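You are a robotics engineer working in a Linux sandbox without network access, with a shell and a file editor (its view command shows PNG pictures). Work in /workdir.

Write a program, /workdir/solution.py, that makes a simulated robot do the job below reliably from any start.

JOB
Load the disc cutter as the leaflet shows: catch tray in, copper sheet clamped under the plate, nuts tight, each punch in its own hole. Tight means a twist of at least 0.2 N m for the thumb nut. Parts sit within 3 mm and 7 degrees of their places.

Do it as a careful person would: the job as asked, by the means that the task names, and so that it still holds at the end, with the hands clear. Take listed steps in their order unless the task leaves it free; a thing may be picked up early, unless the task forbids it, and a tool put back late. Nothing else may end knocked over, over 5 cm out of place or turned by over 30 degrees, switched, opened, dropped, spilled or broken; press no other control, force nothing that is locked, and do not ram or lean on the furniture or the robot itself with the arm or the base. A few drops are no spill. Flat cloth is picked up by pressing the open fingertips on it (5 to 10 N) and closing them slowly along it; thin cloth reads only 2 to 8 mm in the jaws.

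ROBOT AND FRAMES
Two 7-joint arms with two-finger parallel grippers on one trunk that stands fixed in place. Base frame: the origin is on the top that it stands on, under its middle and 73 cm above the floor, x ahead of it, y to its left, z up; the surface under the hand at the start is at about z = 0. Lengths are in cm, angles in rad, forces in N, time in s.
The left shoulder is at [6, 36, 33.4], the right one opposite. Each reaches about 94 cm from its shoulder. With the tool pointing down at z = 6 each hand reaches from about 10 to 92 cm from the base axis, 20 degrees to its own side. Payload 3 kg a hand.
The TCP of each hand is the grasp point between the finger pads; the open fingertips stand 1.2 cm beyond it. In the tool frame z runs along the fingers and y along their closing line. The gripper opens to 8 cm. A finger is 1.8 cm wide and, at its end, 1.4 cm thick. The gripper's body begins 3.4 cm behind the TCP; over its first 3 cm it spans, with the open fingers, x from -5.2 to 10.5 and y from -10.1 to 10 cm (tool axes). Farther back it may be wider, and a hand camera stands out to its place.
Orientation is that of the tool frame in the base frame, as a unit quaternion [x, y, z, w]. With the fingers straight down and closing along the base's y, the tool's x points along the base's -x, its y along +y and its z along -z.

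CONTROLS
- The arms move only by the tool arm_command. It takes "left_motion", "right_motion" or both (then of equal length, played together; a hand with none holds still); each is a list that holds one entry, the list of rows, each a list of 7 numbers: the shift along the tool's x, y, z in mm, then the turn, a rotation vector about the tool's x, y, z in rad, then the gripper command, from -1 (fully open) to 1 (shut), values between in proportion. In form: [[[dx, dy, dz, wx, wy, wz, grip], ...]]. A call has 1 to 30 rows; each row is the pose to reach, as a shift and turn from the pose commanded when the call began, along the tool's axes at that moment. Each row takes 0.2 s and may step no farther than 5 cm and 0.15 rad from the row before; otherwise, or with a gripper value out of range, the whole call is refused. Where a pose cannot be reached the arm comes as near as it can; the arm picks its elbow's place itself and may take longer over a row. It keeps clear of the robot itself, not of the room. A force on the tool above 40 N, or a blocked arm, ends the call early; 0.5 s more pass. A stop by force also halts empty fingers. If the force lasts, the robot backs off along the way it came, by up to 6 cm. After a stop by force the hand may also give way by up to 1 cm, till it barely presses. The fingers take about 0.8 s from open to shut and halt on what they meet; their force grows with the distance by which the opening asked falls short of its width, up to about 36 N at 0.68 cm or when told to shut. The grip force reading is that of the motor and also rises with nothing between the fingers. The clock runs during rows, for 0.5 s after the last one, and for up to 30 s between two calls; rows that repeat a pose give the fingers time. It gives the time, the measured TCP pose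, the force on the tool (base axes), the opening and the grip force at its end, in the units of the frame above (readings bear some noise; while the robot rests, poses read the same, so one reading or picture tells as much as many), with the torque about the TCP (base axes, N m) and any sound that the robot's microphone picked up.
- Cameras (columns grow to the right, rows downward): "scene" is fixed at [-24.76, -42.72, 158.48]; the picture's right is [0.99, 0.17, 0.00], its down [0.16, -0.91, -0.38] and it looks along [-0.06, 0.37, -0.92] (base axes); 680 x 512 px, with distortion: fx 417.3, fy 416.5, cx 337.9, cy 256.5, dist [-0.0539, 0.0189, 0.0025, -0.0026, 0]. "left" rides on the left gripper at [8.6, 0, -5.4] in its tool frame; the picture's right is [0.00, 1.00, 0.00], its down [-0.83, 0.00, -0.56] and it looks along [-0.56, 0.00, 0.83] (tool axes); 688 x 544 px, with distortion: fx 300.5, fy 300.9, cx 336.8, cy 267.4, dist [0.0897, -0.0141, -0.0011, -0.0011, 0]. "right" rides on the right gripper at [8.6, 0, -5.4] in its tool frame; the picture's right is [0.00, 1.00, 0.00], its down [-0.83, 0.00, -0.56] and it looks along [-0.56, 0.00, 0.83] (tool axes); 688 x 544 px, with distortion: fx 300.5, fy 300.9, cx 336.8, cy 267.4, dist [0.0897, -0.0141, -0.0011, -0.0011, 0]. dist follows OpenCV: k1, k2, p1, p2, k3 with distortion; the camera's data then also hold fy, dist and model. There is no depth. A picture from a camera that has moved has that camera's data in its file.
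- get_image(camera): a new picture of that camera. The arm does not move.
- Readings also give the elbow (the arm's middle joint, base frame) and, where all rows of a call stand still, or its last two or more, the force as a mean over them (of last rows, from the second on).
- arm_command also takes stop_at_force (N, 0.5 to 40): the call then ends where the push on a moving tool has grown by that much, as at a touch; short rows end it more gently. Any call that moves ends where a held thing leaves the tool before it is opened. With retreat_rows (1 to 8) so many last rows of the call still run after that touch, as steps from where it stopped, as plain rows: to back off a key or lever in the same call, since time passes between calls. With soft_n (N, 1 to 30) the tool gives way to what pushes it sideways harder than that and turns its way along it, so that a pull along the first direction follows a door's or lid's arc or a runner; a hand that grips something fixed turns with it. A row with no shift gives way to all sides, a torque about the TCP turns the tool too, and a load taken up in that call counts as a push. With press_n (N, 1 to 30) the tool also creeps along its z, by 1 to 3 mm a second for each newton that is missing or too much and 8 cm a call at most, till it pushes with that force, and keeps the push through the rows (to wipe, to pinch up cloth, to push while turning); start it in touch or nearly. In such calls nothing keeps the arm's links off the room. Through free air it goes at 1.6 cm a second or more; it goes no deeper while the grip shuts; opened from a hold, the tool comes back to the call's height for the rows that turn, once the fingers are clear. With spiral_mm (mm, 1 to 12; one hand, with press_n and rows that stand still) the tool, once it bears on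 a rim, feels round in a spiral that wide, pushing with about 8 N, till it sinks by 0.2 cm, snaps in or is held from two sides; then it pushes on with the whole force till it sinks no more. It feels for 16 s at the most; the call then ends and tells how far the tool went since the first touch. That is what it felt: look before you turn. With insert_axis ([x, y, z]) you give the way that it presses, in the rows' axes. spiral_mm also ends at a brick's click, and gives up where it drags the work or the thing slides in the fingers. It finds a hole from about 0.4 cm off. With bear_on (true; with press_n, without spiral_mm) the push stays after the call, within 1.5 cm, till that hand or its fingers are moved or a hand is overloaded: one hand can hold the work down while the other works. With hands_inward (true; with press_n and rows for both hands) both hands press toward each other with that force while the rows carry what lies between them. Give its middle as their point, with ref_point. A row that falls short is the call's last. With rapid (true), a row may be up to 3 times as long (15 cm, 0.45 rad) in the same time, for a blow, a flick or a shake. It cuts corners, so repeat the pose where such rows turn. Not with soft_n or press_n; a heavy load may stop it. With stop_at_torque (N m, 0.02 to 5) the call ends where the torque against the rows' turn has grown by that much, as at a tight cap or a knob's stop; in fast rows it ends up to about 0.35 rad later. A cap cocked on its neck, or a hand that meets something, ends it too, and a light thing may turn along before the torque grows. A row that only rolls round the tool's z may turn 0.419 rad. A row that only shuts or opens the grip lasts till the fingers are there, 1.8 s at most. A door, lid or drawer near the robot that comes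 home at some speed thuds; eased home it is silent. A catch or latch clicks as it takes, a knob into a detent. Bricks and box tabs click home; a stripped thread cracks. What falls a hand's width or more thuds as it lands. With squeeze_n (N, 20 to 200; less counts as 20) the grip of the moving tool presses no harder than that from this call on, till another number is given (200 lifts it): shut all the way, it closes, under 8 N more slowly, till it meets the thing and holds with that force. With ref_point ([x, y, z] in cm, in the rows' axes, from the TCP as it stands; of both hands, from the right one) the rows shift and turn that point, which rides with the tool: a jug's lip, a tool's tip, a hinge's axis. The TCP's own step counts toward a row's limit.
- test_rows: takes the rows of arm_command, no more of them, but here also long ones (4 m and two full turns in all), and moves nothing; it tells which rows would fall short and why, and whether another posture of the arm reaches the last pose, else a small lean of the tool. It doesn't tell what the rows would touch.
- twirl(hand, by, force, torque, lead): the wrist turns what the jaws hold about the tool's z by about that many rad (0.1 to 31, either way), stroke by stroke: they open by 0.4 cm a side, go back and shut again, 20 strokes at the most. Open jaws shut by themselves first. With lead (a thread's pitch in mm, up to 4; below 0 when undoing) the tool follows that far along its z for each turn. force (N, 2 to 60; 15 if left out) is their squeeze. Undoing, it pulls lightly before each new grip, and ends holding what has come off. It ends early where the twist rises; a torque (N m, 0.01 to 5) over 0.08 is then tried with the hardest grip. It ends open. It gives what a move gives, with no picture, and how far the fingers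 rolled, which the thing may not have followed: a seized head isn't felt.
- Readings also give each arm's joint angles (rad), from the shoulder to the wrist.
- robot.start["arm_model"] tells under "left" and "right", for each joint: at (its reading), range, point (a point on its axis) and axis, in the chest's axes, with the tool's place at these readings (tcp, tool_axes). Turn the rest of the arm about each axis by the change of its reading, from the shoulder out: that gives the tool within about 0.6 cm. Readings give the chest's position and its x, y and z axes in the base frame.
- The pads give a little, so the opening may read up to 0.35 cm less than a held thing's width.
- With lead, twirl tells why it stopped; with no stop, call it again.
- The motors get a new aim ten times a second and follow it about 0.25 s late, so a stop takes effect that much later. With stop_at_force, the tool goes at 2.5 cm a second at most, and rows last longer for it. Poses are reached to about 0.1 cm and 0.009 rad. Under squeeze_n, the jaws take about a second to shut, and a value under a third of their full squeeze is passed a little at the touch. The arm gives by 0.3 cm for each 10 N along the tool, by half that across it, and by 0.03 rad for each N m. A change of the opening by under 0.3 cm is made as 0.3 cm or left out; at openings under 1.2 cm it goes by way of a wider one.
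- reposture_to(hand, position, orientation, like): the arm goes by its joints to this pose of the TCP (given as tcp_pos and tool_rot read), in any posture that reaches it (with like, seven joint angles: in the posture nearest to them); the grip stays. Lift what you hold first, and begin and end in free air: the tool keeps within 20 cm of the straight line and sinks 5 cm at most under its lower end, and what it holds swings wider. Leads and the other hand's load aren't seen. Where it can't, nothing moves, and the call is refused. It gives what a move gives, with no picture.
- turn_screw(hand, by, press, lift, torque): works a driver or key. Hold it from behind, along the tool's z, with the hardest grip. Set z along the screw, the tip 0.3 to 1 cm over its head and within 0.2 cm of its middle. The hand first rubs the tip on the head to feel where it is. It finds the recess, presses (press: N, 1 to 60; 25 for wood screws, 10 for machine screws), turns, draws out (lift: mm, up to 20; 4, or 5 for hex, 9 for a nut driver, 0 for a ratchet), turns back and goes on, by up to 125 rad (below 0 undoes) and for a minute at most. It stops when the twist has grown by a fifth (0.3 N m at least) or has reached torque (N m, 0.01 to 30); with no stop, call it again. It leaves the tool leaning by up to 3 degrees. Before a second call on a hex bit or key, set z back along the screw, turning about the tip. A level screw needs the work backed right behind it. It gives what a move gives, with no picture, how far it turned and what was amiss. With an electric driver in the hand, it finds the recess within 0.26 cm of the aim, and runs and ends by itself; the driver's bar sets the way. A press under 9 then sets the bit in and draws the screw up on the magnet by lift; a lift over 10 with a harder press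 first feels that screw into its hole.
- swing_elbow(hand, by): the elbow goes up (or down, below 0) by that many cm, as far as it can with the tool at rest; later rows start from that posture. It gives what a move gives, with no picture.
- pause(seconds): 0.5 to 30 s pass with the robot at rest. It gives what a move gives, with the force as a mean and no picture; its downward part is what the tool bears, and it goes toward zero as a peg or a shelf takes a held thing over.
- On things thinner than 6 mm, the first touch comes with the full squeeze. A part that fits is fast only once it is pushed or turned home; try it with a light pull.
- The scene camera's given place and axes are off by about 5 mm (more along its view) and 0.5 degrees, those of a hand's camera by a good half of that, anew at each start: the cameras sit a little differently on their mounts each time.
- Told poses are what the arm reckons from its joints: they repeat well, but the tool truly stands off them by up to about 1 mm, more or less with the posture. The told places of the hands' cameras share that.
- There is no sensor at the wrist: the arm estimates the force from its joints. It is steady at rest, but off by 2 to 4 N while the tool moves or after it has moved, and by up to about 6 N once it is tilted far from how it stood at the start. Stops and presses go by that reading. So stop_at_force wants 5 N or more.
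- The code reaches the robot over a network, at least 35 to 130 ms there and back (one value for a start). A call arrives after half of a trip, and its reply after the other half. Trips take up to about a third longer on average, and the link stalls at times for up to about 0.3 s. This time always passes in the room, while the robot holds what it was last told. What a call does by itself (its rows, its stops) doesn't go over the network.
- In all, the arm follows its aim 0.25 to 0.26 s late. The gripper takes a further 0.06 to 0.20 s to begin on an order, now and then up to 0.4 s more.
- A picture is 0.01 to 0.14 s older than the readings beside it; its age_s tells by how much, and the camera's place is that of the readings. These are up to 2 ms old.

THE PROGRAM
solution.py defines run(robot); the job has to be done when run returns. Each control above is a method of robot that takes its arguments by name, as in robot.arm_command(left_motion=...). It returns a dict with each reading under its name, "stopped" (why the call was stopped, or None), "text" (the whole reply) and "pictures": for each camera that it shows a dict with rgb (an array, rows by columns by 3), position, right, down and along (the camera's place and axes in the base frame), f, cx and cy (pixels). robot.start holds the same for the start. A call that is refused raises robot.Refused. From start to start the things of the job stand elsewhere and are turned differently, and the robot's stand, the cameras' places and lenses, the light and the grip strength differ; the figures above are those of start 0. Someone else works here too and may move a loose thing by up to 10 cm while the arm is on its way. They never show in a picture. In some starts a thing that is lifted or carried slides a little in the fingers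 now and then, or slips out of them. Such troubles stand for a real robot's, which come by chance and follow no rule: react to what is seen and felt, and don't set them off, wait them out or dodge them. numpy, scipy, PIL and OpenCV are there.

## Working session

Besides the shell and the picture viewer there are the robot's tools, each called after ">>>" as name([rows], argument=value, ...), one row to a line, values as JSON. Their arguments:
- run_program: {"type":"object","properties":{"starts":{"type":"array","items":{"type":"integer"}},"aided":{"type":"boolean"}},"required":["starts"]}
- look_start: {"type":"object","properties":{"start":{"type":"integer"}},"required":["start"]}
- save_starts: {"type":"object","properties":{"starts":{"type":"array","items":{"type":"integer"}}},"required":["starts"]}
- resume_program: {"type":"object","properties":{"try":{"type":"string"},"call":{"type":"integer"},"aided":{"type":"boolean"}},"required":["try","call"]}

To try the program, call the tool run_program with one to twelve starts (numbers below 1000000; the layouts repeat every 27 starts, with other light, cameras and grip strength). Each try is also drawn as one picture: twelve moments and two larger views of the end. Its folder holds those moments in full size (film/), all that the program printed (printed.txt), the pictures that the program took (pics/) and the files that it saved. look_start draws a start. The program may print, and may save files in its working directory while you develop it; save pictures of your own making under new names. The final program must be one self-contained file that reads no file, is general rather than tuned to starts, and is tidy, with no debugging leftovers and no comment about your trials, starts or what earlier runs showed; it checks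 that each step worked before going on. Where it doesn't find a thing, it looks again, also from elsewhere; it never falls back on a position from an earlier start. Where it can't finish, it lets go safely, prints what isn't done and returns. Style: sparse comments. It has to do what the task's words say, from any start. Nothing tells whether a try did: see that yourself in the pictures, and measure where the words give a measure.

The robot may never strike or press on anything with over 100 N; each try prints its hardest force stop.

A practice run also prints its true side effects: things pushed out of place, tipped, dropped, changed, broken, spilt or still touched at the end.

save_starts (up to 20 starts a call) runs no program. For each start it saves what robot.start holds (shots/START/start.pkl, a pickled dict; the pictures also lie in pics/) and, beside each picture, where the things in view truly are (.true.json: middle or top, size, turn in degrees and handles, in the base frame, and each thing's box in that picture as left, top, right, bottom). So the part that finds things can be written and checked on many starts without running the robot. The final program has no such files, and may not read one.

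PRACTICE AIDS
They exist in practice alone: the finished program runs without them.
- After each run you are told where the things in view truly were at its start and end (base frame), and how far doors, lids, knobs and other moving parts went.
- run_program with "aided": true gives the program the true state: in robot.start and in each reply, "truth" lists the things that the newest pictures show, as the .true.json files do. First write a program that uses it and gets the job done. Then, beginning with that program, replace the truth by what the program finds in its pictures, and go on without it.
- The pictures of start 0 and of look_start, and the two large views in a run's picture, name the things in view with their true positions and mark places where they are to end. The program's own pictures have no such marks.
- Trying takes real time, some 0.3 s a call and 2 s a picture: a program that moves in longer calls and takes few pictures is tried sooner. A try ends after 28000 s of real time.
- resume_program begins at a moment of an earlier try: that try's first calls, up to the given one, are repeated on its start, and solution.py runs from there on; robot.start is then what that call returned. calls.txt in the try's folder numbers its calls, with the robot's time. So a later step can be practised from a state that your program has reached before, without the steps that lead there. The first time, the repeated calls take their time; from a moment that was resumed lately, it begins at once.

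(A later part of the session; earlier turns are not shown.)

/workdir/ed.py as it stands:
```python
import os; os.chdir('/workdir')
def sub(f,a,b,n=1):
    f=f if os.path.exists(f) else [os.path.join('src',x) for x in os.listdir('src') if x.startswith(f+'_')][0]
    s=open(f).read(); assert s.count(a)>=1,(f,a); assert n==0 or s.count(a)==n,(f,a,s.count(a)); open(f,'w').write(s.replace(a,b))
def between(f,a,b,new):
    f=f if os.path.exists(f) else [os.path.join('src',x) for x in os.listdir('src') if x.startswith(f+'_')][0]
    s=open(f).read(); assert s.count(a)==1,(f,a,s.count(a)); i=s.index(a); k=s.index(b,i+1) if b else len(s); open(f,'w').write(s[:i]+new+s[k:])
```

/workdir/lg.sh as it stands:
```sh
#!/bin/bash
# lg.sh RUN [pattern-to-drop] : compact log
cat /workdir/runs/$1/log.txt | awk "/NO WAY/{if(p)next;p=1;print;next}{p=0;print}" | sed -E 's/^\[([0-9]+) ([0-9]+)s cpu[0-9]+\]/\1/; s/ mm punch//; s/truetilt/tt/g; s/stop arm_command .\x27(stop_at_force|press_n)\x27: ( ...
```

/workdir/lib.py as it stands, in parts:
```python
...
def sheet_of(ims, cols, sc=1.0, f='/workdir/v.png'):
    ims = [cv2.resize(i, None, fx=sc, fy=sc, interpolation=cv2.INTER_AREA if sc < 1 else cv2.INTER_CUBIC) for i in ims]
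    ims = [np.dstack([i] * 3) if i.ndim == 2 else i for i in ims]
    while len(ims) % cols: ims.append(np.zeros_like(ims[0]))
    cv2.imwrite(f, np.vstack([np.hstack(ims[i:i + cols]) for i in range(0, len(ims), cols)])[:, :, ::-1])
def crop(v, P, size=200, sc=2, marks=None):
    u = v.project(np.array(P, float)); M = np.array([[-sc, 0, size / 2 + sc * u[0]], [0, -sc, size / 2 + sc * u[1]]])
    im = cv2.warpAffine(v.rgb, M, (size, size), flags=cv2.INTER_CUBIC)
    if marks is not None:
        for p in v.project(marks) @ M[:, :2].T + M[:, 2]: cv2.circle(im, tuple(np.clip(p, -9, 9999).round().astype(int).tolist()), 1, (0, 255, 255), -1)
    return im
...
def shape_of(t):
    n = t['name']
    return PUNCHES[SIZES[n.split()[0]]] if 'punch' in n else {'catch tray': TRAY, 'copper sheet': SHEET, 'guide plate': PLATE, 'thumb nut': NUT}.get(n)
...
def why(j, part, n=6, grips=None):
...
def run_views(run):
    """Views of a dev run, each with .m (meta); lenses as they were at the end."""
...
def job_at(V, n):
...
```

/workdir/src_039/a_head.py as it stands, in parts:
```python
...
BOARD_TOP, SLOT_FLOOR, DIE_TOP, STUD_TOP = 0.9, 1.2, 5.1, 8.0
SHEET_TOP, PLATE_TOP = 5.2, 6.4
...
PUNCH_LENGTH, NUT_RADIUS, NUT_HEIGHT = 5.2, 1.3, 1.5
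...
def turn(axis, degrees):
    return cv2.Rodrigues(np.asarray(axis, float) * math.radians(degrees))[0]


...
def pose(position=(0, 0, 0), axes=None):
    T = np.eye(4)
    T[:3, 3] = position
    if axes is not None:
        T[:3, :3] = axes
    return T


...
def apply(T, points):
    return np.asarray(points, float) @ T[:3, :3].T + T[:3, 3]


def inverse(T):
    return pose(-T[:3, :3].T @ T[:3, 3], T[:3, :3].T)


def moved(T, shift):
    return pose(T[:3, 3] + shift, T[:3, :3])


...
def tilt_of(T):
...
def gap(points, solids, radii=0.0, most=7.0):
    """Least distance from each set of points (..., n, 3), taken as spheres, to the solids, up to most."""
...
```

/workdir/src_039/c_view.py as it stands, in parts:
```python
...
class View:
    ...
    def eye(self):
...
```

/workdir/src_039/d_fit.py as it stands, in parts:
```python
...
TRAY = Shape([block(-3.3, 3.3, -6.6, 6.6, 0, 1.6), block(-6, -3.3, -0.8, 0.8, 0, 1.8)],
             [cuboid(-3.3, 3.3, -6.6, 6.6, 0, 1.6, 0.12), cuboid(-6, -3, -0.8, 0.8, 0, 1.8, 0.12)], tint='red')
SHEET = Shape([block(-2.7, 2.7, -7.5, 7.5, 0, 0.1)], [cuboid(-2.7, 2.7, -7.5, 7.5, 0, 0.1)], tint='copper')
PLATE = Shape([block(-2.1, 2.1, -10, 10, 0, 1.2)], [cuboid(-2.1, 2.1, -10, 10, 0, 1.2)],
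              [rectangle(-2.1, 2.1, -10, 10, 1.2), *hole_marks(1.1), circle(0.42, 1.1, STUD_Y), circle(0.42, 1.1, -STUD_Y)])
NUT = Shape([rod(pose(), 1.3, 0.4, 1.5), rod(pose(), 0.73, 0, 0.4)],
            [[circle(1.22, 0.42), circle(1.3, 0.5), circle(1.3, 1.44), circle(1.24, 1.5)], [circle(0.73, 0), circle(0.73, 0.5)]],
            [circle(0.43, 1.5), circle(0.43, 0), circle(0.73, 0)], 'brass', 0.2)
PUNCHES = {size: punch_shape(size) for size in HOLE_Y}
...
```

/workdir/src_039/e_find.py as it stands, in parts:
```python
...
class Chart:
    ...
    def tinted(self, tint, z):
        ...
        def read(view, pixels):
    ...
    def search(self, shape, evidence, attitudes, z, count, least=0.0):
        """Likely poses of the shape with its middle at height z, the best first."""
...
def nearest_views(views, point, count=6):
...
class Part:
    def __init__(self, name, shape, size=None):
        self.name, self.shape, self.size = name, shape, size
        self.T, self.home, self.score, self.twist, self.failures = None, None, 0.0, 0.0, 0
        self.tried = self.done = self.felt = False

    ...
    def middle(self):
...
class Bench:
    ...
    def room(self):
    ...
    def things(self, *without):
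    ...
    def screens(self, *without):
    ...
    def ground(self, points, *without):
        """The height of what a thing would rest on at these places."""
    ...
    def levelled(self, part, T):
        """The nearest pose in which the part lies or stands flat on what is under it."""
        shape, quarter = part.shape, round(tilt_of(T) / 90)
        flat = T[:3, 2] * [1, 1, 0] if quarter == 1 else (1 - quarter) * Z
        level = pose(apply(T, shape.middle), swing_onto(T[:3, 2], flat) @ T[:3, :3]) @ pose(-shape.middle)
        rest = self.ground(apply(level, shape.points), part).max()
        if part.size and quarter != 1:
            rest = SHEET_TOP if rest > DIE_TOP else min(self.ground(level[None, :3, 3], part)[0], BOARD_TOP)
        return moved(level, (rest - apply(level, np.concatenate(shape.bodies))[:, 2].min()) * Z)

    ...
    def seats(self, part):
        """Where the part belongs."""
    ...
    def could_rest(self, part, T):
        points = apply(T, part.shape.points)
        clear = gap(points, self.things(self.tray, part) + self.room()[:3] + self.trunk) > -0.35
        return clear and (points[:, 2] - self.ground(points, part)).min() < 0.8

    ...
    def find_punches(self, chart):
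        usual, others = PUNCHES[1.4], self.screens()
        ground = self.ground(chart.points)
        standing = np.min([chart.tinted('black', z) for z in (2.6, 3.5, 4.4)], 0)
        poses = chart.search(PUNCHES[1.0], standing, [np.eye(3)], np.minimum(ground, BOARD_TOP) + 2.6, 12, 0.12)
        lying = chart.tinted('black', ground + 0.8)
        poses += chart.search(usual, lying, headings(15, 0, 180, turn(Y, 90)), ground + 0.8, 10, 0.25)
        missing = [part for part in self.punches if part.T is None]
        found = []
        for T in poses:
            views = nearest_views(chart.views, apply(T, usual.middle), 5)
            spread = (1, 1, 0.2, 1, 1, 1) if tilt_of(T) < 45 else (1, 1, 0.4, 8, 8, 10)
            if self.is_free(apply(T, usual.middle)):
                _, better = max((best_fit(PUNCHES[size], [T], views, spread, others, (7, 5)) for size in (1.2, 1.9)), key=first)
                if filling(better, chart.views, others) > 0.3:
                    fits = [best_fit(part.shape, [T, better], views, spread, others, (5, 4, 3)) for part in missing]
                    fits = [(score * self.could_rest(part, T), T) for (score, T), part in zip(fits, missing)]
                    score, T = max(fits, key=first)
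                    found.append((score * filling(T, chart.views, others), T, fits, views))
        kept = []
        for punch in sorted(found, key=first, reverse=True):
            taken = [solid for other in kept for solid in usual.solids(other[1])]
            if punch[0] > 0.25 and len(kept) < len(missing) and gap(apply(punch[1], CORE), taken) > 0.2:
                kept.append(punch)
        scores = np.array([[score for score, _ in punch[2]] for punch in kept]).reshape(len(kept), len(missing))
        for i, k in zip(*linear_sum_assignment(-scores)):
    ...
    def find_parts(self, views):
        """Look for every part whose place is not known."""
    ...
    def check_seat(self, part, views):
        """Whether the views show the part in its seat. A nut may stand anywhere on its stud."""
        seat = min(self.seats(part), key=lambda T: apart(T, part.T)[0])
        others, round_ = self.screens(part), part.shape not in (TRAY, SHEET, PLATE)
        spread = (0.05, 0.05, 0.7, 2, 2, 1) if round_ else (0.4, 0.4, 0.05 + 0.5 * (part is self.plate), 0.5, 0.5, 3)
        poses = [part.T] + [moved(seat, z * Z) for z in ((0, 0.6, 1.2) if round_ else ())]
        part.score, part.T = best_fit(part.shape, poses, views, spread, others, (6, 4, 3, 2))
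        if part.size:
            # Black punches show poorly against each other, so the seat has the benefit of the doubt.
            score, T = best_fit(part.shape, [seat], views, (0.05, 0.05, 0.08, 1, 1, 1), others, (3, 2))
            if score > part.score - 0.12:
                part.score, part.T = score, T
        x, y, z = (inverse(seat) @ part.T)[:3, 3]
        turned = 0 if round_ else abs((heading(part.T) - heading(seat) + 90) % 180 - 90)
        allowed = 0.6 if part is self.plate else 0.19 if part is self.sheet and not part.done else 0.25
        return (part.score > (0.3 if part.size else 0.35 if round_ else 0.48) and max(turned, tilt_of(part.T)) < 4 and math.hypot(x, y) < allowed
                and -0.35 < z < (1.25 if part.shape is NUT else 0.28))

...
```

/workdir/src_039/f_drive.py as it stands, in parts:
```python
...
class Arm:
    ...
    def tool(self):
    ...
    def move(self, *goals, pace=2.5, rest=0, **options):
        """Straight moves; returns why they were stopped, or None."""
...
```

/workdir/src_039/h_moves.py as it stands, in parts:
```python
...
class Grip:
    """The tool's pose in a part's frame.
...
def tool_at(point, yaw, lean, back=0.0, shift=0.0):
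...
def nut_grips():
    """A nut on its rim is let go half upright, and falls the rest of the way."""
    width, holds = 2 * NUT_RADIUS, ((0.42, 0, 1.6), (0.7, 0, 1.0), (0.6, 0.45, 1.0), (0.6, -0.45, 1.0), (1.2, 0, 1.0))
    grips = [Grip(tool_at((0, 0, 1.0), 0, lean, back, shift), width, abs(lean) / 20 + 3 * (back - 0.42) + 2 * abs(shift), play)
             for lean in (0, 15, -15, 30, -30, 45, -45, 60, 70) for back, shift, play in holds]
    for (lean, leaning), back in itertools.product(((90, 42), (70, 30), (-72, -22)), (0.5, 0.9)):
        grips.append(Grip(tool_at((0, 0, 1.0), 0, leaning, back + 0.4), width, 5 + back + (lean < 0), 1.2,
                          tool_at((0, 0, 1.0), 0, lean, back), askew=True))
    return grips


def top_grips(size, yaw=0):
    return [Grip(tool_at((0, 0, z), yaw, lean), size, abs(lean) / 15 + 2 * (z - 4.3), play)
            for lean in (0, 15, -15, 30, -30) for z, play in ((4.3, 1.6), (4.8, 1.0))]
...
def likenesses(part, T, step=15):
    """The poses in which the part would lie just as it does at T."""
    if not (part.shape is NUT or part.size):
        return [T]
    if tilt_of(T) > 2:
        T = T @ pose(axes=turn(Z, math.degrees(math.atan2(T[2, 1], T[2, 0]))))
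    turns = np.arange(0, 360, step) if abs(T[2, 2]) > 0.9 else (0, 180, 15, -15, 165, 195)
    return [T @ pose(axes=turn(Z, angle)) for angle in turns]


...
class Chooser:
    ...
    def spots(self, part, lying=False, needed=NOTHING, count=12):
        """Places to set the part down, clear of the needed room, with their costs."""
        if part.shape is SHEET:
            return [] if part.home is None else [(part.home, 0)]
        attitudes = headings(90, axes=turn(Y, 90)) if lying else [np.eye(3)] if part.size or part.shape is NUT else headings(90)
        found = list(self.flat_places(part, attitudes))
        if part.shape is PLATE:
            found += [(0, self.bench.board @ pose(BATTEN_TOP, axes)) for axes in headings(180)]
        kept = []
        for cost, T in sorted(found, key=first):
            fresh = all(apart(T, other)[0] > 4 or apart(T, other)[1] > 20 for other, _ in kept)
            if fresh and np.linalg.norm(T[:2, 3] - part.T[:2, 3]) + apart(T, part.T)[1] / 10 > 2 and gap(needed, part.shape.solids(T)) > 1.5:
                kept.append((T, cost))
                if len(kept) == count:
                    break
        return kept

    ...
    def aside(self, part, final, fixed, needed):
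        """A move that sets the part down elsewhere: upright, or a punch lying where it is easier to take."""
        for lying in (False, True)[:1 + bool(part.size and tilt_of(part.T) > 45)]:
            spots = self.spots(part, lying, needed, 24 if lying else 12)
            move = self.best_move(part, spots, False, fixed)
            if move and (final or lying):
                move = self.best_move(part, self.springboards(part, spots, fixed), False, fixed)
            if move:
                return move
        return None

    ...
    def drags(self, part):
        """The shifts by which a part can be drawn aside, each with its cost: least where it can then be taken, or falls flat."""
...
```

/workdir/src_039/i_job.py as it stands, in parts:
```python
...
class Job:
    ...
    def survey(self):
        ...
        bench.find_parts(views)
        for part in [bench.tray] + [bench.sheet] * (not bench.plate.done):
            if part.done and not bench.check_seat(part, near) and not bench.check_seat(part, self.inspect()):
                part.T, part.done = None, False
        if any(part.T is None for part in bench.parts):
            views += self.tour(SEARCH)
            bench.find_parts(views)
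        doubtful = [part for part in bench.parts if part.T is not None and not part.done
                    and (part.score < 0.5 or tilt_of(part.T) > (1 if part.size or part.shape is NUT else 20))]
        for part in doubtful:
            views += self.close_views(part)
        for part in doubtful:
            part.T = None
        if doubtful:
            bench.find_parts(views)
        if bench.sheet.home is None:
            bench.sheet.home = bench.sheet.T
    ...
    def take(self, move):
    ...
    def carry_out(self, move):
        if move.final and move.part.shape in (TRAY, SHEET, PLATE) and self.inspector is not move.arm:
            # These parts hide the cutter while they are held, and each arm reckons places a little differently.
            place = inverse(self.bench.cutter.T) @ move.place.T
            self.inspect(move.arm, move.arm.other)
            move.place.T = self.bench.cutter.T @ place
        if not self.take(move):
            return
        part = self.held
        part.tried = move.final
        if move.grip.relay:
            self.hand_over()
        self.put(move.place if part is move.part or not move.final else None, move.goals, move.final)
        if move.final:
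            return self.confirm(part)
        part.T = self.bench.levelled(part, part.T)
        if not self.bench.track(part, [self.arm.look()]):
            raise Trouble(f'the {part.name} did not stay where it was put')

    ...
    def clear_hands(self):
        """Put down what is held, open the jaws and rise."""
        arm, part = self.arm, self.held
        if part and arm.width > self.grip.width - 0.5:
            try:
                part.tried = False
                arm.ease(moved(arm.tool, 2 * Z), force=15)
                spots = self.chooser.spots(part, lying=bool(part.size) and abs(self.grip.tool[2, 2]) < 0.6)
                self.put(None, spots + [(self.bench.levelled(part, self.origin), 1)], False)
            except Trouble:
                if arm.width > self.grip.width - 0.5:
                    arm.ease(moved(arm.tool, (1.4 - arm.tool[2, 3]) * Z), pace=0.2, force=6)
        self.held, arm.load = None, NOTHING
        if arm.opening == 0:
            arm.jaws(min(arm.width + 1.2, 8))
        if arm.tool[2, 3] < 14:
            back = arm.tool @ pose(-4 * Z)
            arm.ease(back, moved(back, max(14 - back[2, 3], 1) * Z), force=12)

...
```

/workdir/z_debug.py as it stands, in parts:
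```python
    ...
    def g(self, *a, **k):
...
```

```bash
cd /workdir; W=190 ./lg.sh 039_start149 | awk '$1>=916 && $1<=935' ; for s in 150 151; do n=$(grep "passed its limit" runs/039_start$s/log.txt | sed -E 's/^\[([0-9]+).*/\1/'); W=170 ./lg.sh 039_start$s | awk -v n=$n '$1>=n-12 && $1<=n+3'; done; for s in 150 151 153; do grep DROP runs/039_start$s/log.txt | sed -E 's/.*DROP//' | tr '\n' ';'; echo; done
```

```text
916   seat True 16 at[0.0,-0.1,7.9] tilt 0 s0.80 ERR[-0.01,0.05,0.04] tt 0 rel [-0.0,-0.1,5.21]
916   seat True 12 at[0.1,4.1,7.9] tilt 0 s0.71 ERR[0.02,0.04,0.03] tt 0 rel [0.01,4.09,5.2]
916   -> DONE 16 at[0.0,-0.1,7.9] tilt 0 s0.80 ERR[-0.01,0.05,0.04] tt 0
916 MOVE 19 left final cost 3.2+0.2+0.1 pick yaw 1 lean 0 RELAY place yaw 90 lean -0 grip [-0.47,0.0,1.45]
921   track 19 at[16.7,-14.7,0.9] tilt 90 s0.60 ERR[0.1,0.1,-0.02] tt 90
924   track 19 at[16.8,-14.7,0.9] tilt 90 s0.30 ERR[0.12,0.09,-0.01] tt 90
927   stop 18 | row 5 (left hand): the held thing left the tool | tcp [15.62,-14.82,3.18] F [0.2,2.4,-2.0] w 0.0 q [0.5,1.0]
927 TROUBLE a part slipped out of the fingers
928   stop arm_command {} | row 1 (left hand): the force on the tool passed its limit at 40 N | tcp [15.59,-14.85,3.16] F [0.9,2.4,0.0] w 0.0 q [0.5,1.0] 
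645 SURVEY cutter base at[-0.0,0.1,4.6] tilt 0 s0.00 ERR[0.07,0.06,-0.01] tt 0 dyaw -0.4 leaflet [17.5,-2.3]
645     10 at[6.9,5.4,1.4] tilt 90 s0.66 ERR[0.04,0.02,-0.11] tt 90
645     12 at[10.0,-15.4,3.6] tilt 0 s0.63 ERR[0.08,-0.02,0.0] tt 0
645     14 at[-12.5,-20.0,0.7] tilt 91 s0.63 ERR[0.17,0.04,-0.09] tt 90
645     16 at[-14.8,11.4,2.7] tilt 0 s0.74 ERR[-0.02,0.01,0.0] tt 0
645     19 at[6.3,-13.0,3.5] tilt 0 s0.61 ERR[0.09,-0.08,-0.09] tt 0
645     22 at[-17.7,2.1,2.7] tilt 0 s0.76 ERR[0.01,-0.03,-0.0] tt 0
645 MOVE 10 right aside[-17.0,-6.4,0.6] cost 8.1+0.2+7.7 pick yaw -3 lean 20 ASKEW place yaw 0 lean 35 grip [1.41,-0.6,2.6]
651   track 10 at[6.9,5.4,1.4] tilt 90 s0.74 ERR[0.07,-0.02,-0.07] tt 90
654   track 10 at[6.9,5.4,1.5] tilt 90 s0.50 ERR[0.06,-0.04,0.03] tt 90
656   stop arm_command {} | row 1 (right hand): the force on the tool passed its limit at 40 N | tcp [7.66,5.21,3.24] F [-0.2,-5.6,-0.5] w 3.85 q [0.6,0.8] 
656 TROUBLE the jaws did not shut properly on the 10
1259   seat True 22 at[0.0,-5.3,7.9] tilt 0 s0.80 ERR[0.02,0.12,0.02] tt 0 rel [0.0,-5.32,5.2]
1259   seat True 10 at[0.1,5.9,7.9] tilt 0 s0.67 ERR[0.06,0.14,0.03] tt 0 rel [0.01,5.88,5.19]
1259   seat True 14 at[0.1,2.1,7.9] tilt 0 s0.79 ERR[-0.04,0.05,0.05] tt 0 rel [0.0,2.09,5.22]
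1259   seat True 16 at[0.0,-0.0,7.9] tilt 0 s0.73 ERR[0.04,0.06,0.06] tt 0 rel [-0.01,-0.09,5.23]
1259   seat True 19 at[0.0,-2.5,7.9] tilt 0 s0.79 ERR[0.03,0.11,0.04] tt 0 rel [-0.01,-2.54,5.22]
1259   -> DONE 22 at[0.0,-5.3,7.9] tilt 0 s0.80 ERR[0.02,0.12,0.02] tt 0
1264   stop 6 | row 14 (right hand): touch | tcp [5.95,-1.98,3.51] F [0.9,0.9,0.8] w 0.0 q [0.5,-2.5]
1265   stop 6 | row 3 (right hand): touch | tcp [5.9,-1.97,3.53] F [0.5,1.8,1.7] w 0.0 q [0.5,-2.5]
1266   stop 30 'press_n': 8} | row 23 (right hand): the force on the tool passed its limit at 40 N | tcp [7.63,-4.91,2.96] F [0.6,1.8,0.8] w 0.0 q [0.4,-2.5] 
1268 DRAGGED 12 at[5.5,-1.9,1.5] tilt 90 s0.56 ERR[-0.04,0.05,-0.06] tt 90 [0.5,-0.87,0.0]
1268 TROUBLE the 12 cannot be taken
 thumb nut 0.4 [-10.9, -1.2, 8.3]; thumb nut 0.48 [-4.3, 9.5, 13.6]; 10 mm punch 0.69 [3.8, 9.6, 15.4]; 12 mm punch 0.43 [7.1, -6.6, 14.0]; 14 mm punch 0.68 [-1.1, -10.0, 22.7]; 16 mm punch 0.95 [-0.6, 0.6, 16.4]; 19 mm punch 0.84 [1.2, -3.9, 15.9]; 22 mm punch 0.03 [-17.2, 2.2, 17.5];
 thumb nut 0.46 [-13.1, -7.1, 9.1]; thumb nut 0.82 [-2.2, -8.1, 14.2]; 10 mm punch 0.63 [4.3, 10.3, 15.2]; 12 mm punch 0.51 [6.4, -5.2, 14.4]; 14 mm punch 0.26 [10.2, -8.1, 13.3]; 16 mm punch 0.43 [7.7, 11.6, 15.4]; 19 mm punch 0.09 [-16.9, 0.8, 11.8]; 22 mm punch 0.25 [12.7, 26.1, 13.5];
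 thumb nut 0.76 [-19.3, 1.7, 8.1]; thumb nut 0.26 [10.8, 12.1, 14.1]; 10 mm punch 0.4 [7.3, 12.7, 16.7]; 14 mm punch 0.44 [0.6, -10.5, 14.2]; 22 mm punch 0.32 [0.8, -12.5, 14.1]; 16 mm punch 0.14 [6.2, 20.2, 13.2]; 19 mm punch 0.28 [5.6, -19.7, 13.6];
```

```bash
cd /workdir; W=120 ./lg.sh 039_start149 | grep -E "^[0-9]+     10" ; W=120 ./lg.sh 039_start152 | grep -E "^[0-9]+     nut|DRAG|DROP" | head -8;  W=120 ./lg.sh 039_start154 | grep -E "^[0-9]+     (10|16|22)|DRAG|DROP|MOVE|TROUB" | awk '$1>1000' | head -60 | cut -c1-100
```

```text
55     10 at[10.0,20.0,3.5] tilt 0 s0.65 ERR[0.01,0.05,0.0] tt 0
139     10 at[10.0,20.0,3.5] tilt 0 s0.65 ERR[0.03,0.05,0.0] tt 0
354     10 at[10.0,20.0,3.6] tilt 0 s0.63 ERR[0.03,0.08,0.0] tt 0
607     10 at[23.6,23.9,0.5] tilt 90 s0.34 ERR[22.85,17.78,-8.51] tt 0
686     10: none
804     10: none
888     10 at[22.4,23.7,2.7] tilt 0 s0.27 ERR[21.7,17.57,-6.4] tt 0
1004     10: none
1096     10 at[23.4,23.6,2.7] tilt 0 s0.30 ERR[22.65,17.41,-6.4] tt 0
1265     10: none
1368     10: none
1436     10: none
1561     10: none
1614     10: none
1689     10: none
1741     10: none
1794     10: none
1847     10: none
1907     10: none
1960     10: none
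2020     10: none
2073     10: none
2123     10: none
55     nut at[-24.3,8.8,0.8] tilt 0 s0.88 ERR[-0.07,0.13,-0.04] tt 0
55     nut at[13.7,30.7,0.8] tilt 0 s0.80 ERR[-0.05,0.09,-0.05] tt 0
169 DROP nut 0.63 [-9.1,0.0,13.2]
230     nut at[13.7,30.8,0.8] tilt 0 s0.81 ERR[-0.03,0.11,-0.05] tt 0
230     nut at[-7.7,3.5,1.6] tilt 180 s0.68 ERR[-0.07,0.05,-0.12] tt 180
273 DROP nut 0.48 [-4.5,0.3,22.7]
327     nut at[-25.8,-34.8,1.4] tilt 90 s0.71 ERR[-0.28,0.36,-0.0] tt 90
327 DRAGGED nut at[-25.8,-34.8,1.4] tilt 90 s0.71 ERR[-0.28,0.36,-0.0] tt 90 None
1087     10: none
1087     16: none
1087     22 at[-17.8,8.0,2.7] tilt 0 s0.76 ERR[-0.09,-0.04,-0.01] tt 0
1087 DRAGGED tray at[-1.3,-0.1,2.5] tilt 4 s0.63 ERR[0.01,-0.13,0.26] tt 0 dyaw 0.0 None
1087 TROUBLE the tray cannot be taken
1183     10: none
1183     16: none
1183     22 at[-17.8,8.0,2.7] tilt 0 s0.75 ERR[-0.09,-0.03,-0.01] tt 0
1183 MOVE tray right final cost 2.8+2.2+3.8 pick yaw -179 lean 33  place yaw 180 lean 30 grip [-4.85
1236 MOVE 19 left final cost 0.0+2.6+0.0 pick yaw -179 lean -0  place yaw -105 lean 0 grip [0.0,0.0,
1252 DROP 19 0.59 [1.4,-16.7,16.5]
1255 TROUBLE forced drop 1
1354     10: none
1354     16: none
1354     22 at[-17.8,8.1,2.7] tilt 0 s0.77 ERR[-0.08,-0.03,-0.01] tt 0
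1354 MOVE 19 left aside[-11.4,-12.0,1.0] cost 4.5+0.1+4.4 pick yaw -174 lean 15  place yaw 180 lean 
1381 MOVE 19 left final cost 3.2+2.8+0.0 pick yaw 180 lean -0 RELAY place yaw 105 lean 0 grip [-0.47
1426 MOVE 22 right final cost 0.0+0.0+0.0 pick yaw 166 lean -0  place yaw 90 lean 0 grip [0.0,0.0,4.
1441 DROP 22 0.21 [-13.4,5.7,10.9]
1444 TROUBLE forced drop 0
1530     10 at[-22.5,-0.5,0.6] tilt 90 s0.49 ERR[-24.17,-8.18,-8.51] tt 0
1530     16: none
1530     22: none
1530 MOVE 10 right aside[-14.0,2.6,0.6] cost 8.1+0.1+6.2 pick yaw 19 lean 35 ASKEW place yaw 180 lea
1548 TROUBLE a part slipped out of the fingers
1639     10: none
1639     16: none
1639     22 at[-13.0,2.5,1.1] tilt 90 s0.48 ERR[-0.08,-0.13,-0.02] tt 90
1639 TROUBLE the tray cannot be taken
1721     10: none
1721     16: none
1721     22 at[-13.0,2.6,1.1] tilt 90 s0.65 ERR[-0.08,-0.12,-0.02] tt 90
1721 DRAGGED tray at[-1.3,-0.1,2.5] tilt 3 s0.64 ERR[0.06,-0.05,0.21] tt 0 dyaw -0.0 None
1721 TROUBLE the tray cannot be taken
1809     10: none
1809     16 at[-12.5,2.6,0.9] tilt 90 s0.50 ERR[-15.68,-6.23,-5.11] tt 0
1809     22: none
1809 DRAGGED tray at[-1.3,-0.1,2.6] tilt 4 s0.65 ERR[0.05,-0.06,0.32] tt 0 dyaw -0.1 None
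1809 TROUBLE the tray cannot be taken
1897     10: none
1897     16 at[10.0,24.5,3.6] tilt 0 s0.25 ERR[6.86,15.63,-2.4] tt 0
1897     22 at[-13.0,2.6,1.2] tilt 90 s0.61 ERR[-0.09,-0.13,-0.01] tt 90
1897 DRAGGED tray at[-1.3,-0.1,2.5] tilt 4 s0.65 ERR[0.06,-0.05,0.28] tt 0 dyaw -0.0 None
1897 TROUBLE the tray cannot be taken
1997     10: none
1997     16: none
1997     22 at[-13.0,2.5,1.1] tilt 90 s0.49 ERR[-0.08,-0.12,-0.02] tt 90
1997 DRAGGED tray at[-1.3,-0.1,2.5] tilt 3 s0.66 ERR[0.06,-0.05,0.23] tt 0 dyaw -0.0 None
1997 TROUBLE the tray cannot be taken
2079     10: none
2079     16: none
2079     22 at[-13.0,2.6,1.2] tilt 90 s0.49 ERR[-0.08,-0.12,-0.02] tt 90
2079 DRAGGED tray at[-1.2,-0.1,2.5] tilt 3 s0.64 ERR[0.08,-0.05,0.26] tt 0 dyaw -0.1 None
2079 TROUBLE the tray cannot be taken
2161     10: none
2161     16: none
2161     22 at[-13.0,2.5,1.2] tilt 90 s0.48 ERR[-0.08,-0.13,-0.02] tt 90
2161 DRAGGED tray at[-1.3,-0.1,2.5] tilt 3 s0.64 ERR[0.06,-0.06,0.21] tt 0 dyaw -0.1 None
2161 TROUBLE the tray cannot be taken
2254     10: none
```

```bash
cd /workdir; cat > t.py <<'EOF'
exec(open('lib.py').read())
V = run_views('039_start152'); ns = list(V.meta); n = [k for k in ns if k > 327][0]
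j = job_at(V, n); b = j.bench; p = [x for x in b.nuts if not x.done][0]
print(p.T.round(2)); why(j, p, 5); print(j.chooser.drags(p)[:3])
vs = nearest_views([V[k] for k in V.meta if 280 < k < 400], p.middle, 4)
print([round(np.linalg.norm(v.eye - p.middle)) for v in vs])
sheet_of([crop(v, p.middle, 400, 2.5) for v in vs], 2)
EOF
python3 t.py
```

```text
[[ -0.05   0.36   0.93   7.02]
 [ -0.13   0.92  -0.37 -25.26]
 [ -0.99  -0.14  -0.     1.3 ]
 [  0.     0.     0.     1.  ]]
    y159 l75 grip [-0.23 -0.    0.08] [-0.  0.] {'sb': -2.8, 'sf': 0.25, 'trunk': -3.12} ik L/R [-1.0, -0.8]
    y-157 l69 grip [-0.3  -0.   -0.16] [-0.  0.] {'sb': -3.1, 'sf': -0.52, 'trunk': -3.13} ik L/R [-1.0, -0.4]
    y-157 l69 grip [-0.23 -0.    0.08] [-0.  0.] {'sb': -3.16, 'sf': -0.58, 'trunk': -3.16} ik L/R [-1.0, -0.5]
    y159 l75 grip [-0.3  -0.   -0.16] [-0.  0.] {'sb': -2.74, 'trunk': -3.19} ik L/R [-1.0, -0.7]
    y-157 l69 grip [-0.41 -0.   -0.6 ] [-0.  0.] {'sb': -2.99, 'sf': -0.41, 'trunk': -3.19} ik L/R [-1.0, -0.3]
[(array([2., 0., 0.]), np.float64(18.09217077724328)), (array([4., 0., 0.]), np.float64(17.257576787478968)), (array([1.73205081, 1.        , 0.        ]), np.float64(15.983324987308478))]
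[51, 51, 51, 51]
```

View /workdir/v.png

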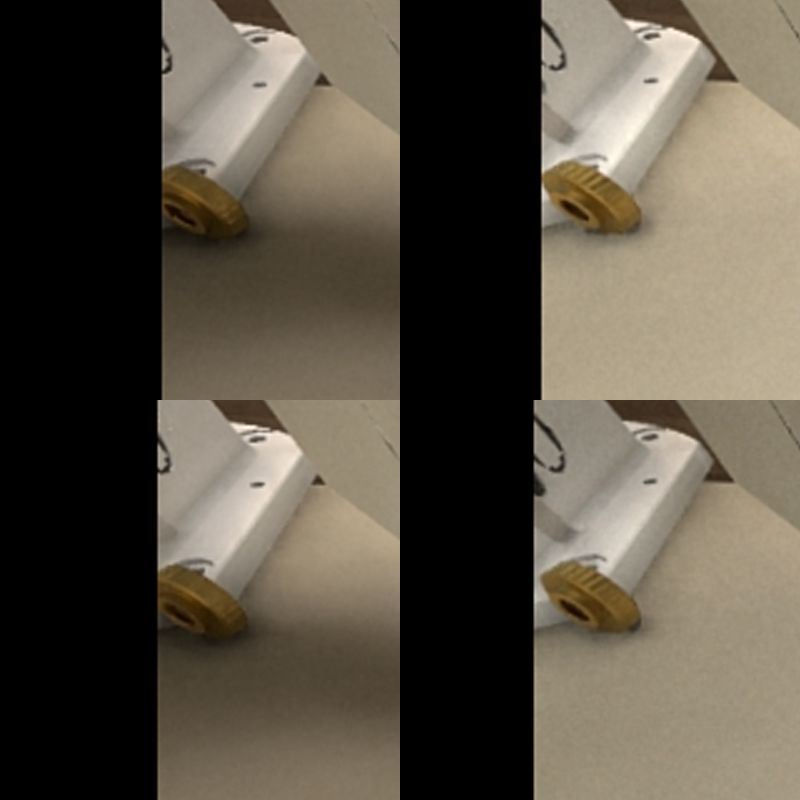

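```bash
cd /workdir; cat > t2.py <<'EOF'
from ed import *
sub('e', "        poses = [part.T] + [moved(seat, z * Z) for z in ((0, 0.6, 1.2) if round_ else ())]\n",
 "        poses = [seat if part.done and not round_ else part.T] + [moved(seat, z * Z) for z in (0, 0.6, 1.2) * round_]\n")
sub('e', '''            rest = SHEET_TOP if rest > DIE_TOP else min(self.ground(level[None, :3, 3], part)[0], BOARD_TOP)
''', '''            top = self.ground(level[None, :3, 3], part)[0]
            hole = SHEET_TOP if top > DIE_TOP else min(top, BOARD_TOP)
            rest = min(hole, top, key=lambda z: abs(z - level[2, 3]))
''')
sub('e', '''        clear = gap(points, self.things(self.tray, part) + self.room()[:3] + self.trunk) > -0.35
''', '''        clear = gap(points, self.things(self.tray, self.plate, part) + self.room()[:3] + self.trunk) > -0.35
''')
sub('e', '''        missing = [part for part in self.punches if part.T is None]
        found = []
        for T in poses:
            views = nearest_views(chart.views, apply(T, usual.middle), 5)
            spread = (1, 1, 0.2, 1, 1, 1) if tilt_of(T) < 45 else (1, 1, 0.4, 8, 8, 10)
''', '''        missing = [part for part in self.punches if part.T is None]
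        if any(part.failures for part in missing):
            # One that has fallen may stand on top of something, or in a hole that is not its own.
            perched = np.min([chart.tinted('black', ground + z) for z in (1.5, 2.5, 3.5)], 0) * (ground > 1.5)
            raised = chart.search(PUNCHES[1.0], perched, [np.eye(3)], ground + 2.6, 12, 0.12)
            poses += raised + [moved(T, (SHEET_TOP - T[2, 3]) * Z) for T in raised if T[2, 3] > SHEET_TOP + 1]
        found = []
        for T in poses:
            views = nearest_views(chart.views, apply(T, usual.middle), 5)
            spread = (1, 1, 0.4, 8, 8, 10) if tilt_of(T) > 45 else (1, 1, 0.2, *[5 if T[2, 3] > 1.5 else 1] * 3)
''')
sub('h', '''                          tool_at((0, 0, 1.0), 0, lean, back), askew=True))
    return grips
''', '''                          tool_at((0, 0, 1.0), 0, lean, back), askew=True))
    for slant, roll in itertools.product((0, 35, -35), (90, -90)):
        by_faces = pose(axes=turn(Z, slant)) @ tool_at((0, 0, NUT_HEIGHT / 2), 0, 90, 0.65) @ pose(axes=turn(Z, roll))
        grips.append(Grip(by_faces, NUT_HEIGHT, 8 + abs(slant) / 20, 1.2, askew=True))
    return grips
''')
sub('h', '''        """A move that sets the part down elsewhere: upright, or a punch lying where it is easier to take."""
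        for lying in (False, True)[:1 + bool(part.size and tilt_of(part.T) > 45)]:
''', '''        """A move that sets the part down elsewhere: upright, or still on its side where it is easier to take."""
        for lying in (False, True)[:1 + (part.round and abs(part.T[2, 2]) < 0.7)]:
''')
sub('h', "            if move and (final or lying):\n", "            if move and (part.size if lying else final):\n")
sub('e', '''        self.name, self.shape, self.size = name, shape, size
''', '''        self.name, self.shape, self.size, self.round = name, shape, size, shape.blocks[0].round
''')
sub('e', "others, round_ = self.screens(part), part.shape not in (TRAY, SHEET, PLATE)", "others, round_ = self.screens(part), part.round")
sub('h', "    if not (part.shape is NUT or part.size):\n", "    if not part.round:\n")
sub('h', "[np.eye(3)] if part.size or part.shape is NUT else", "[np.eye(3)] if part.round else")
sub('i', "(1 if part.size or part.shape is NUT else 20)", "(1 if part.round else 20)")
sub('i', "if move.final and move.part.shape in (TRAY, SHEET, PLATE) and", "if move.final and not move.part.round and")
sub('i', "lying=bool(part.size) and abs(self.grip.tool[2, 2]) < 0.6)", "lying=part.round and abs(self.grip.tool[2, 2]) < 0.3 + 0.3 * bool(part.size))")
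EOF
PYTHONPATH=. python3 t2.py; cat > tsurv.py <<'EOF'
# tsurv.py RUN CALL... : repeat the part finding of the survey that ends before CALL
exec(open('lib.py').read())
def redo(V, call, failures=1):
    ns = [n for n in V.meta if n <= call]; g = []
    for n in ns[::-1]:
        if V.meta[n]['tag'] != 'view_from': break
        g.insert(0, n)
    n = [k for k in V.meta if k > call]; j = job_at(V, n[0] if n else ns[-1]); b = j.bench
    views = [V[k] for k in g[-30:]]; b.tray.done = True; b.tray.T = b.seats(b.tray)[0]
    for p in b.parts:
        if not p.done: p.T, p.failures = None, failures
    t = time.time(); b.find_parts(views); out = []
    tr = {t['name'] + str(np.round(np.array(t['centre']) / 3) if 'nut' in t['name'] else ''): t for v in views for t in v.m['truth']}
    for p in b.parts:
        ts = [t for t in tr.values() if shape_of(t) is p.shape]
        if p.done: continue
        if p.T is None: out.append(f'{p.name[:2]} NONE'); continue
        if not ts: out.append(f'{p.name[:2]} ?{(p.middle - b.board[:3, 3]).round(1).tolist()} s{p.score:.2f}'); continue
        t_ = min(ts, key=lambda t: np.linalg.norm(p.middle - t['centre'])); e = np.linalg.norm(p.middle - t_['centre'])
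        if e > 0.35 or p.middle[2] > 4 or abs(tilt_of(p.T) - t_['tilt']) > 8: out.append(f'{p.name[:2]} {"BAD" * int(e > 0.35)}{(p.middle - b.board[:3, 3]).round(1).tolist()} e{e:.2f} t{tilt_of(p.T):.0f}/{t_["tilt"]} s{p.score:.2f}')
    print(call, len(views), f'{time.time() - t:.0f}s', ' | '.join(out), flush=True)
    return j
if __name__ == '__main__':
    V = run_views(sys.argv[1])
    calls = list(map(int, sys.argv[2:])) or [int(l.split()[0][1:]) for l in open(glob.glob('runs/' + sys.argv[1])[0] + '/log.txt') if 'SURVEY' in l][1:]
    for c in calls: redo(V, c)
EOF
nproc; (python3 tsurv.py 039_start149 607 686 888 1096 1561 1741 > o1.txt 2>&1 &  python3 tsurv.py 039_start154 1087 1354 1530 1721 1897 > o2.txt 2>&1; wait); cat o1.txt o2.txt
```

```text
2
607 18 21s 10 [0.8, 6.2, 9.1] e0.09 t0/0 s0.77
686 18 21s 10 [0.8, 6.2, 9.1] e0.09 t0/0 s0.77
888 20 16s 10 [0.8, 6.2, 9.1] e0.08 t0/0 s0.71
1096 20 15s 10 [0.8, 6.2, 9.1] e0.09 t0/0 s0.72
1561 17 4s 10 [0.8, 6.2, 9.1] e0.08 t0/0 s0.67
1741 30 6s 10 [0.8, 6.2, 9.1] e0.08 t0/0 s0.72
1087 30 16s 10 [1.7, 7.6, 9.1] e0.05 t0/0 s0.41 | 16 [3.1, 8.7, 5.9] e0.16 t0/0 s0.39
1354 26 14s 10 [1.7, 7.6, 9.1] e0.04 t0/0 s0.42 | 16 [3.1, 8.8, 5.9] e0.17 t0/0 s0.35
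1530 26 11s 10 [1.7, 7.6, 9.1] e0.05 t0/0 s0.46 | 16 [3.1, 8.8, 5.9] e0.16 t0/0 s0.46
1721 30 13s 10 [1.7, 7.6, 9.1] e0.06 t0/0 s0.49 | 16 [3.1, 8.8, 5.9] e0.15 t0/0 s0.47
1897 30 13s 10 [1.7, 7.6, 9.1] e0.05 t0/0 s0.43 | 16 [3.1, 8.8, 5.9] e0.15 t0/0 s0.37
```

```bash
cd /workdir; cat > t.py <<'EOF'
exec(open('tsurv.py').read().split('if __name__')[0])
for run, calls in (('039_start149', (607, 1561)), ('039_start154', (1087, 1721))):
    V = run_views(run)
    for c in calls:
        j = redo(V, c); out = dry(j); print('   ' + '\n   '.join(o for o in out if o[:2] in ('10', '16', 'TR')))
        for p in j.bench.punches:
            if not p.done and p.middle[2] > 4: why(j, p, 3)
EOF
python3 t.py
```

```text
607 18 16s 10 [0.8, 6.2, 9.1] e0.09 t0/0 s0.77
   10 mm punch r   g[0.0, 0.0, 4.3] c0.0+0.0+0.6 y106 l-0>y90 l-0 2s
   16 mm punch l   g[0.0, 0.0, 4.3] c0.0+0.8+2.3 y-75 l0>y-90 l0 1s
1561 17 4s 10 [0.8, 6.2, 9.1] e0.08 t0/0 s0.67
   10 mm punch r   g[0.0, 0.0, 4.3] c0.0+0.4+1.7 y76 l-0>y-90 l0 1s
1087 30 12s 10 [1.7, 7.6, 9.1] e0.05 t0/0 s0.41 | 16 [3.1, 8.7, 5.9] e0.16 t0/0 s0.39
   10 mm punch r   g[0.0, 0.0, 4.3] c0.0+0.0+1.7 y110 l-0>y-90 l-0 2s
   16 mm punch r   g[0.0, 0.0, 4.8] c1.0+1.6+0.3 y-164 l-0>y90 l0 1s
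1721 30 10s 10 [1.7, 7.6, 9.1] e0.06 t0/0 s0.49 | 16 [3.1, 8.8, 5.9] e0.15 t0/0 s0.47
   10 mm punch r   g[0.0, 0.0, 4.3] c0.0+0.0+1.7 y107 l-0>y-90 l-0 2s
   16 mm punch r   g[0.0, 0.0, 4.8] c1.0+1.6+2.1 y-176 l0>y120 l0 3s
```

```bash
cd /workdir; cat > t.py <<'EOF'
exec(open('lib.py').read())
for run in sys.argv[1:]:
    V = run_views(run); out = []
    calls = [int(l.split()[0][1:]) for l in open(f'runs/{run}/log.txt') if 'SURVEY' in l][1:]
    for call in calls:
        ns = [n for n in V.meta if n <= call]; g = []
        for n in ns[::-1]:
            if V.meta[n]['tag'] != 'view_from': break
            g.insert(0, n)
        n = [k for k in V.meta if k > call]
        if not n: continue
        j = job_at(V, n[0]); b = j.bench
        if not (b.sheet.done or b.tray.done): continue
        b.tray.done = True; b.tray.T = b.seats(b.tray)[0]
        near = nearest_views([V[k] for k in g[-30:]], b.cutter.middle)
        ok = b.check_seat(b.tray, near); r = (inverse(b.seats(b.tray)[0]) @ b.tray.T)[:3, 3]
        out.append(f'{b.tray.score:.2f}/{np.hypot(*r[:2]):.2f}/{r[2]:.2f}{"" if ok else "FAIL"}')
    print(run, ' '.join(out), flush=True)
EOF
(python3 t.py 039_start149 039_start150 039_start151 > o1.txt 2>&1 & python3 t.py 039_start152 039_start153 039_start154 > o2.txt 2>&1; wait); cat o1.txt o2.txt | cut -c1-330; sed -n 1,40p tdrop.py
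```

```text
039_start149 0.62/0.02/0.09 0.61/0.06/0.13 0.62/0.06/0.10 0.63/0.01/0.08 0.68/0.02/0.10 0.64/0.01/0.11 0.64/0.02/0.11 0.65/0.02/0.10 0.70/0.01/0.04 0.61/0.01/0.06 0.68/0.02/0.09 0.68/0.02/0.06 0.70/0.01/0.05 0.72/0.02/0.04 0.67/0.03/0.05 0.66/0.02/0.06 0.70/0.02/0.07 0.70/0.02/0.06 0.70/0.02/0.05 0.72/0.01/0.04
039_start152 0.66/0.16/0.09 0.58/0.15/0.11 0.70/0.16/0.05 0.71/0.16/0.04 0.74/0.14/0.03 0.73/0.14/0.03 0.71/0.13/0.02 0.67/0.16/0.03 0.70/0.17/0.06 0.68/0.16/0.03 0.74/0.15/0.06
039_start153 0.57/0.15/0.08 0.57/0.11/0.10 0.57/0.10/0.09 0.57/0.10/0.09 0.61/0.10/0.05 0.58/0.10/0.07 0.55/0.09/0.09 0.55/0.11/0.10 0.61/0.11/0.02 0.59/0.09/0.10 0.57/0.07/0.10 0.54/0.06/0.13 0.54/0.07/0.07
039_start154 0.53/0.09/0.12 0.51/0.09/0.13 0.54/0.07/0.11 0.59/0.02/0.07 0.49/0.07/0.12 0.56/0.03/0.08 0.52/0.08/0.13 0.52/0.03/0.11 0.51/0.01/0.13 0.55/0.05/0.16 0.58/0.06/0.15 0.55/0.06/0.15 0.65/0.05/0.13 0.55/0.04/0.13 0.60/0.04/0.14 0.62/0.04/0.12 0.61/0.03/0.08 0.66/0.03/0.09 0.58/0.03/0.12 0.62/0.06/0.12
# tdrop.py KIND N seed : can a part that lies anywhere be got to its seat?
exec(open('/workdir/lib.py').read())
kind, count, seed = sys.argv[1], int(sys.argv[2]), int(sys.argv[3]); rng = np.random.default_rng(seed); res = []
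benches = [pickle.load(open(f'bench{s}.pkl', 'rb')) for s in (0, 1, 10, 21, 25, 26)]
while len(res) < count:
    j = job_from(benches[rng.integers(len(benches))]); b = j.bench
    p = b.punches[rng.integers(6)] if kind == 'punch' else b.nuts[1]
    for q in b.parts[:b.parts.index(p)]:
        q.T = b.seats(q)[0]; q.done = True
    for q in b.parts[b.parts.index(p) + 1:]: q.T = None; q.done = True
    p.T = None
    axes = turn(Z, rng.uniform(0, 360)) @ turn(Y, {'punch': 90, 'flip': 180, 'rim': 90, 'nut': 0}[kind])
    xy = np.r_[rng.uniform(-18, 18), rng.uniform(-28, 28), 3]
    T = b.levelled(p, pose(apply(b.board, xy), axes) @ pose(-p.shape.middle)); pts = apply(T, p.shape.points)
    if gap(pts, b.room() + b.trunk + b.things(p)) < -0.05 or np.ptp(b.ground(pts, p)) > 0.05: continue
    p.T = T; t = time.time(); out = dry(j); ok = p.done
    res.append(ok)
    if not ok or len(sys.argv) > 4: print(p.name, (apply(inverse(b.board), apply(T, p.shape.middle))).round(1), 'dir', round(math.degrees(math.atan2(T[1, 2], T[0, 2]))), out, f'{time.time() - t:.0f}s', flush=True)
print(kind, sum(res), '/', len(res))
```

```bash
cd /workdir; W=175 ./lg.sh 039_start152 | awk '$1>=55 && $1<=152' | grep -vE "^55     [0-9n]" | cut -c1-175; python3 tdrop.py rim 40 1 | cut -c1-150
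```

```text
55 SURVEY cutter base at[0.0,-0.1,4.5] tilt 0 s0.00 ERR[-0.06,0.08,-0.07] tt 0 dyaw -0.0 leaflet [19.9,-3.6]
55     tray at[-2.4,-25.0,1.8] tilt 2 s0.73 ERR[-0.14,0.07,-0.06] tt 0 dyaw 0.7
55     sheet at[-4.6,20.0,2.2] tilt 0 s0.90 ERR[-0.08,0.15,-0.05] tt 0 dyaw -0.0
55     plate at[10.5,-0.1,2.3] tilt 0 s0.77 ERR[-0.02,0.07,-0.04] tt 0 dyaw -0.2
55 MOVE tray left final cost 0.0+0.4+1.6 pick yaw 98 lean -2  place yaw -0 lean 0 grip [-4.85,0.0,1.42]
63   track tray at[-2.4,-25.1,2.0] tilt 0 s0.85 ERR[-0.16,-0.02,0.17] tt 0 dyaw 0.4
66   track tray at[-2.4,-25.1,2.0] tilt 0 s0.65 ERR[-0.15,-0.01,0.15] tt 0 dyaw 0.5
70   sight tray at[-2.4,-25.0,9.0] tilt 0 s0.65 ERR[-0.15,-0.08,0.14] tt 0 dyaw 0.3 change [0.07,0.01,-0.01] 0.6 w 1.55 | cutter 
74   sight tray at[-7.7,-0.1,9.1] tilt 1 s0.65 ERR[-0.06,-0.02,0.09] tt 0 dyaw 0.1 change [0.05,0.01,0.04] 0.2 w 1.55 | cutter [-0.1,0.04,-0.02] tt 0 dyaw -0.1
77   sight tray at[-7.8,-0.0,4.8] tilt 0 s0.65 ERR[-0.12,0.04,0.1] tt 0 dyaw -0.3 change [0.03,-0.0,-0.01] -0.2 w 1.55 | cutter [-0.1,0.04,-0.02] tt 0 dyaw -0.1
80   lower True short [-0.01,0.12,0.13] F [-0.3,-0.3,5.3]
86   seat True tray at[-1.3,0.1,2.3] tilt 0 s0.85 ERR[-0.07,0.0,0.03] tt 0 dyaw -0.4 rel [0.07,0.16,1.29]
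86   -> DONE tray at[-1.3,0.1,2.3] tilt 0 s0.85 ERR[-0.07,0.0,0.03] tt 0 dyaw -0.4
86 MOVE sheet right final cost 0.0+1.2+1.2 pick yaw 90 lean -0  place yaw 90 lean -0 grip [0.0,0.0,0.32]
96   track sheet at[-4.6,19.9,2.2] tilt 0 s0.97 ERR[-0.04,0.05,-0.0] tt 0 dyaw -0.1
99   track sheet at[-4.6,19.9,2.2] tilt 0 s0.95 ERR[-0.05,0.04,-0.03] tt 0 dyaw -0.1
104   sight sheet at[-4.7,19.8,9.1] tilt 0 s0.95 ERR[-0.03,0.07,-0.0] tt 0 dyaw -0.2 change [0.01,0.05,0.01] -0.1 w 5.35 | cutter 
108   sight sheet at[-0.0,-0.2,12.3] tilt 0 s0.95 ERR[0.02,0.05,-0.0] tt 0 dyaw -0.0 change [0.01,-0.02,-0.0] 0.0 w 5.35 | cutter [-0.03,0.06,-0.13] tt 0 dyaw -0.1
111   sight sheet at[0.0,-0.1,8.6] tilt 0 s0.95 ERR[-0.03,0.03,-0.01] tt 0 dyaw -0.1 change [0.0,0.01,-0.02] 0.1 w 5.35 | cutter [-0.03,0.06,-0.13] tt 0 dyaw -0.1
113   lower True short [0.03,0.17,0.1] F [-0.1,0.2,1.5]
120   seat True sheet at[0.1,0.1,5.2] tilt 1 s0.97 ERR[0.01,0.04,-0.08] tt 0 dyaw 0.0 rel [0.03,0.18,5.17]
120   -> DONE sheet at[0.1,0.1,5.2] tilt 1 s0.97 ERR[0.01,0.04,-0.08] tt 0 dyaw 0.0
120 MOVE plate left final cost 0.1+0.0+2.7 pick yaw -90 lean 0  place yaw -90 lean 0 grip [0.0,0.0,1.45]
130   track plate at[10.5,-0.1,2.4] tilt 0 s0.96 ERR[-0.07,0.0,0.03] tt 0 dyaw -0.1
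133   track plate at[10.5,-0.2,2.4] tilt 0 s0.80 ERR[-0.08,-0.01,0.03] tt 0 dyaw -0.0
137   sight plate at[10.4,-0.2,9.4] tilt 0 s0.80 ERR[-0.06,-0.08,0.01] tt 0 dyaw -0.0 change [-0.07,-0.04,0.03] -0.2 w 4.19 | cutter 
141   sight plate at[-0.0,-0.2,12.7] tilt 0 s0.80 ERR[-0.09,-0.02,-0.04] tt 0 dyaw 0.1 change [0.01,0.01,0.01] 0.0 w 4.19 | cutter [-0.11,0.04,-0.04] tt 0 dyaw -0.1
144   sight plate at[-0.0,-0.1,9.3] tilt 0 s0.80 ERR[-0.09,-0.02,-0.05] tt 0 dyaw 0.2 change [-0.0,0.0,-0.01] 0.0 w 4.19 | cutter [-0.11,0.04,-0.04] tt 0 dyaw -0.1
146   stop 7 | row 25 (left hand): touch | tcp [0.01,-0.07,6.72] F [-0.7,-0.4,-5.2] w 4.19 q [0.5,-0.7]
147   stop 7 | row 4 (left hand): touch | tcp [-0.04,-0.08,6.72] F [-0.4,-0.6,-4.8] w 4.19 q [0.5,-0.6]
147   lower True short [-0.01,-0.04,0.02] F [-0.4,-0.6,-4.8]Traceback (most recent call last):
  File "/workdir/tdrop.py", line 16, in <module>
    p.T = T; t = time.time(); out = dry(j); ok = p.done
                                    ~~~^^^
  File "<string>", line 88, in dry
  File "/workdir/src/i_job.py", line 428, in step
    self.drag(known[0])
    ~~~~~~~~~^^^^^^^^^^
  File "/workdir/src/i_job.py", line 334, in drag
    if end and self.go(arm, end.posture):
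               ~~~~~~~^^^^^^^^^^^^^^^^^^
  File "/workdir/src/i_job.py", line 42, in go
    self.park(arm.other)
    ~~~~~~~~~^^^^^^^^^^^
  File "/workdir/src/i_job.py", line 36, in park
    if np.abs(arm.joints - REST).max() > 0.05 and not planner.travel(REST):
                                                      ~~~~~~~~~~~~~~^^^^^^
  File "/workdir/src/g_plan.py", line 134, in travel
    if np.abs(q - here).max() > 0.01 and not self.arm.swing(q):
                                             ~~~~~~~~~~~~~~^^^
  File "/workdir/src/f_drive.py", line 98, in swing
    reply = self.link.call('reposture_to', hand=self.name, position=goal[:3, 3].tolist(), like=q.tolist(),
                           orientation=Rotation.from_matrix(goal[:3, :3]).as_quat().tolist())
  File "/workdir/src/f_drive.py", line 11, in call
    reply = getattr(self.robot, name)(**arguments)
            ~~~~~~~^^^^^^^^^^^^^^^^^^
AttributeError: 'FakeRobot' object has no attribute 'reposture_to'
```

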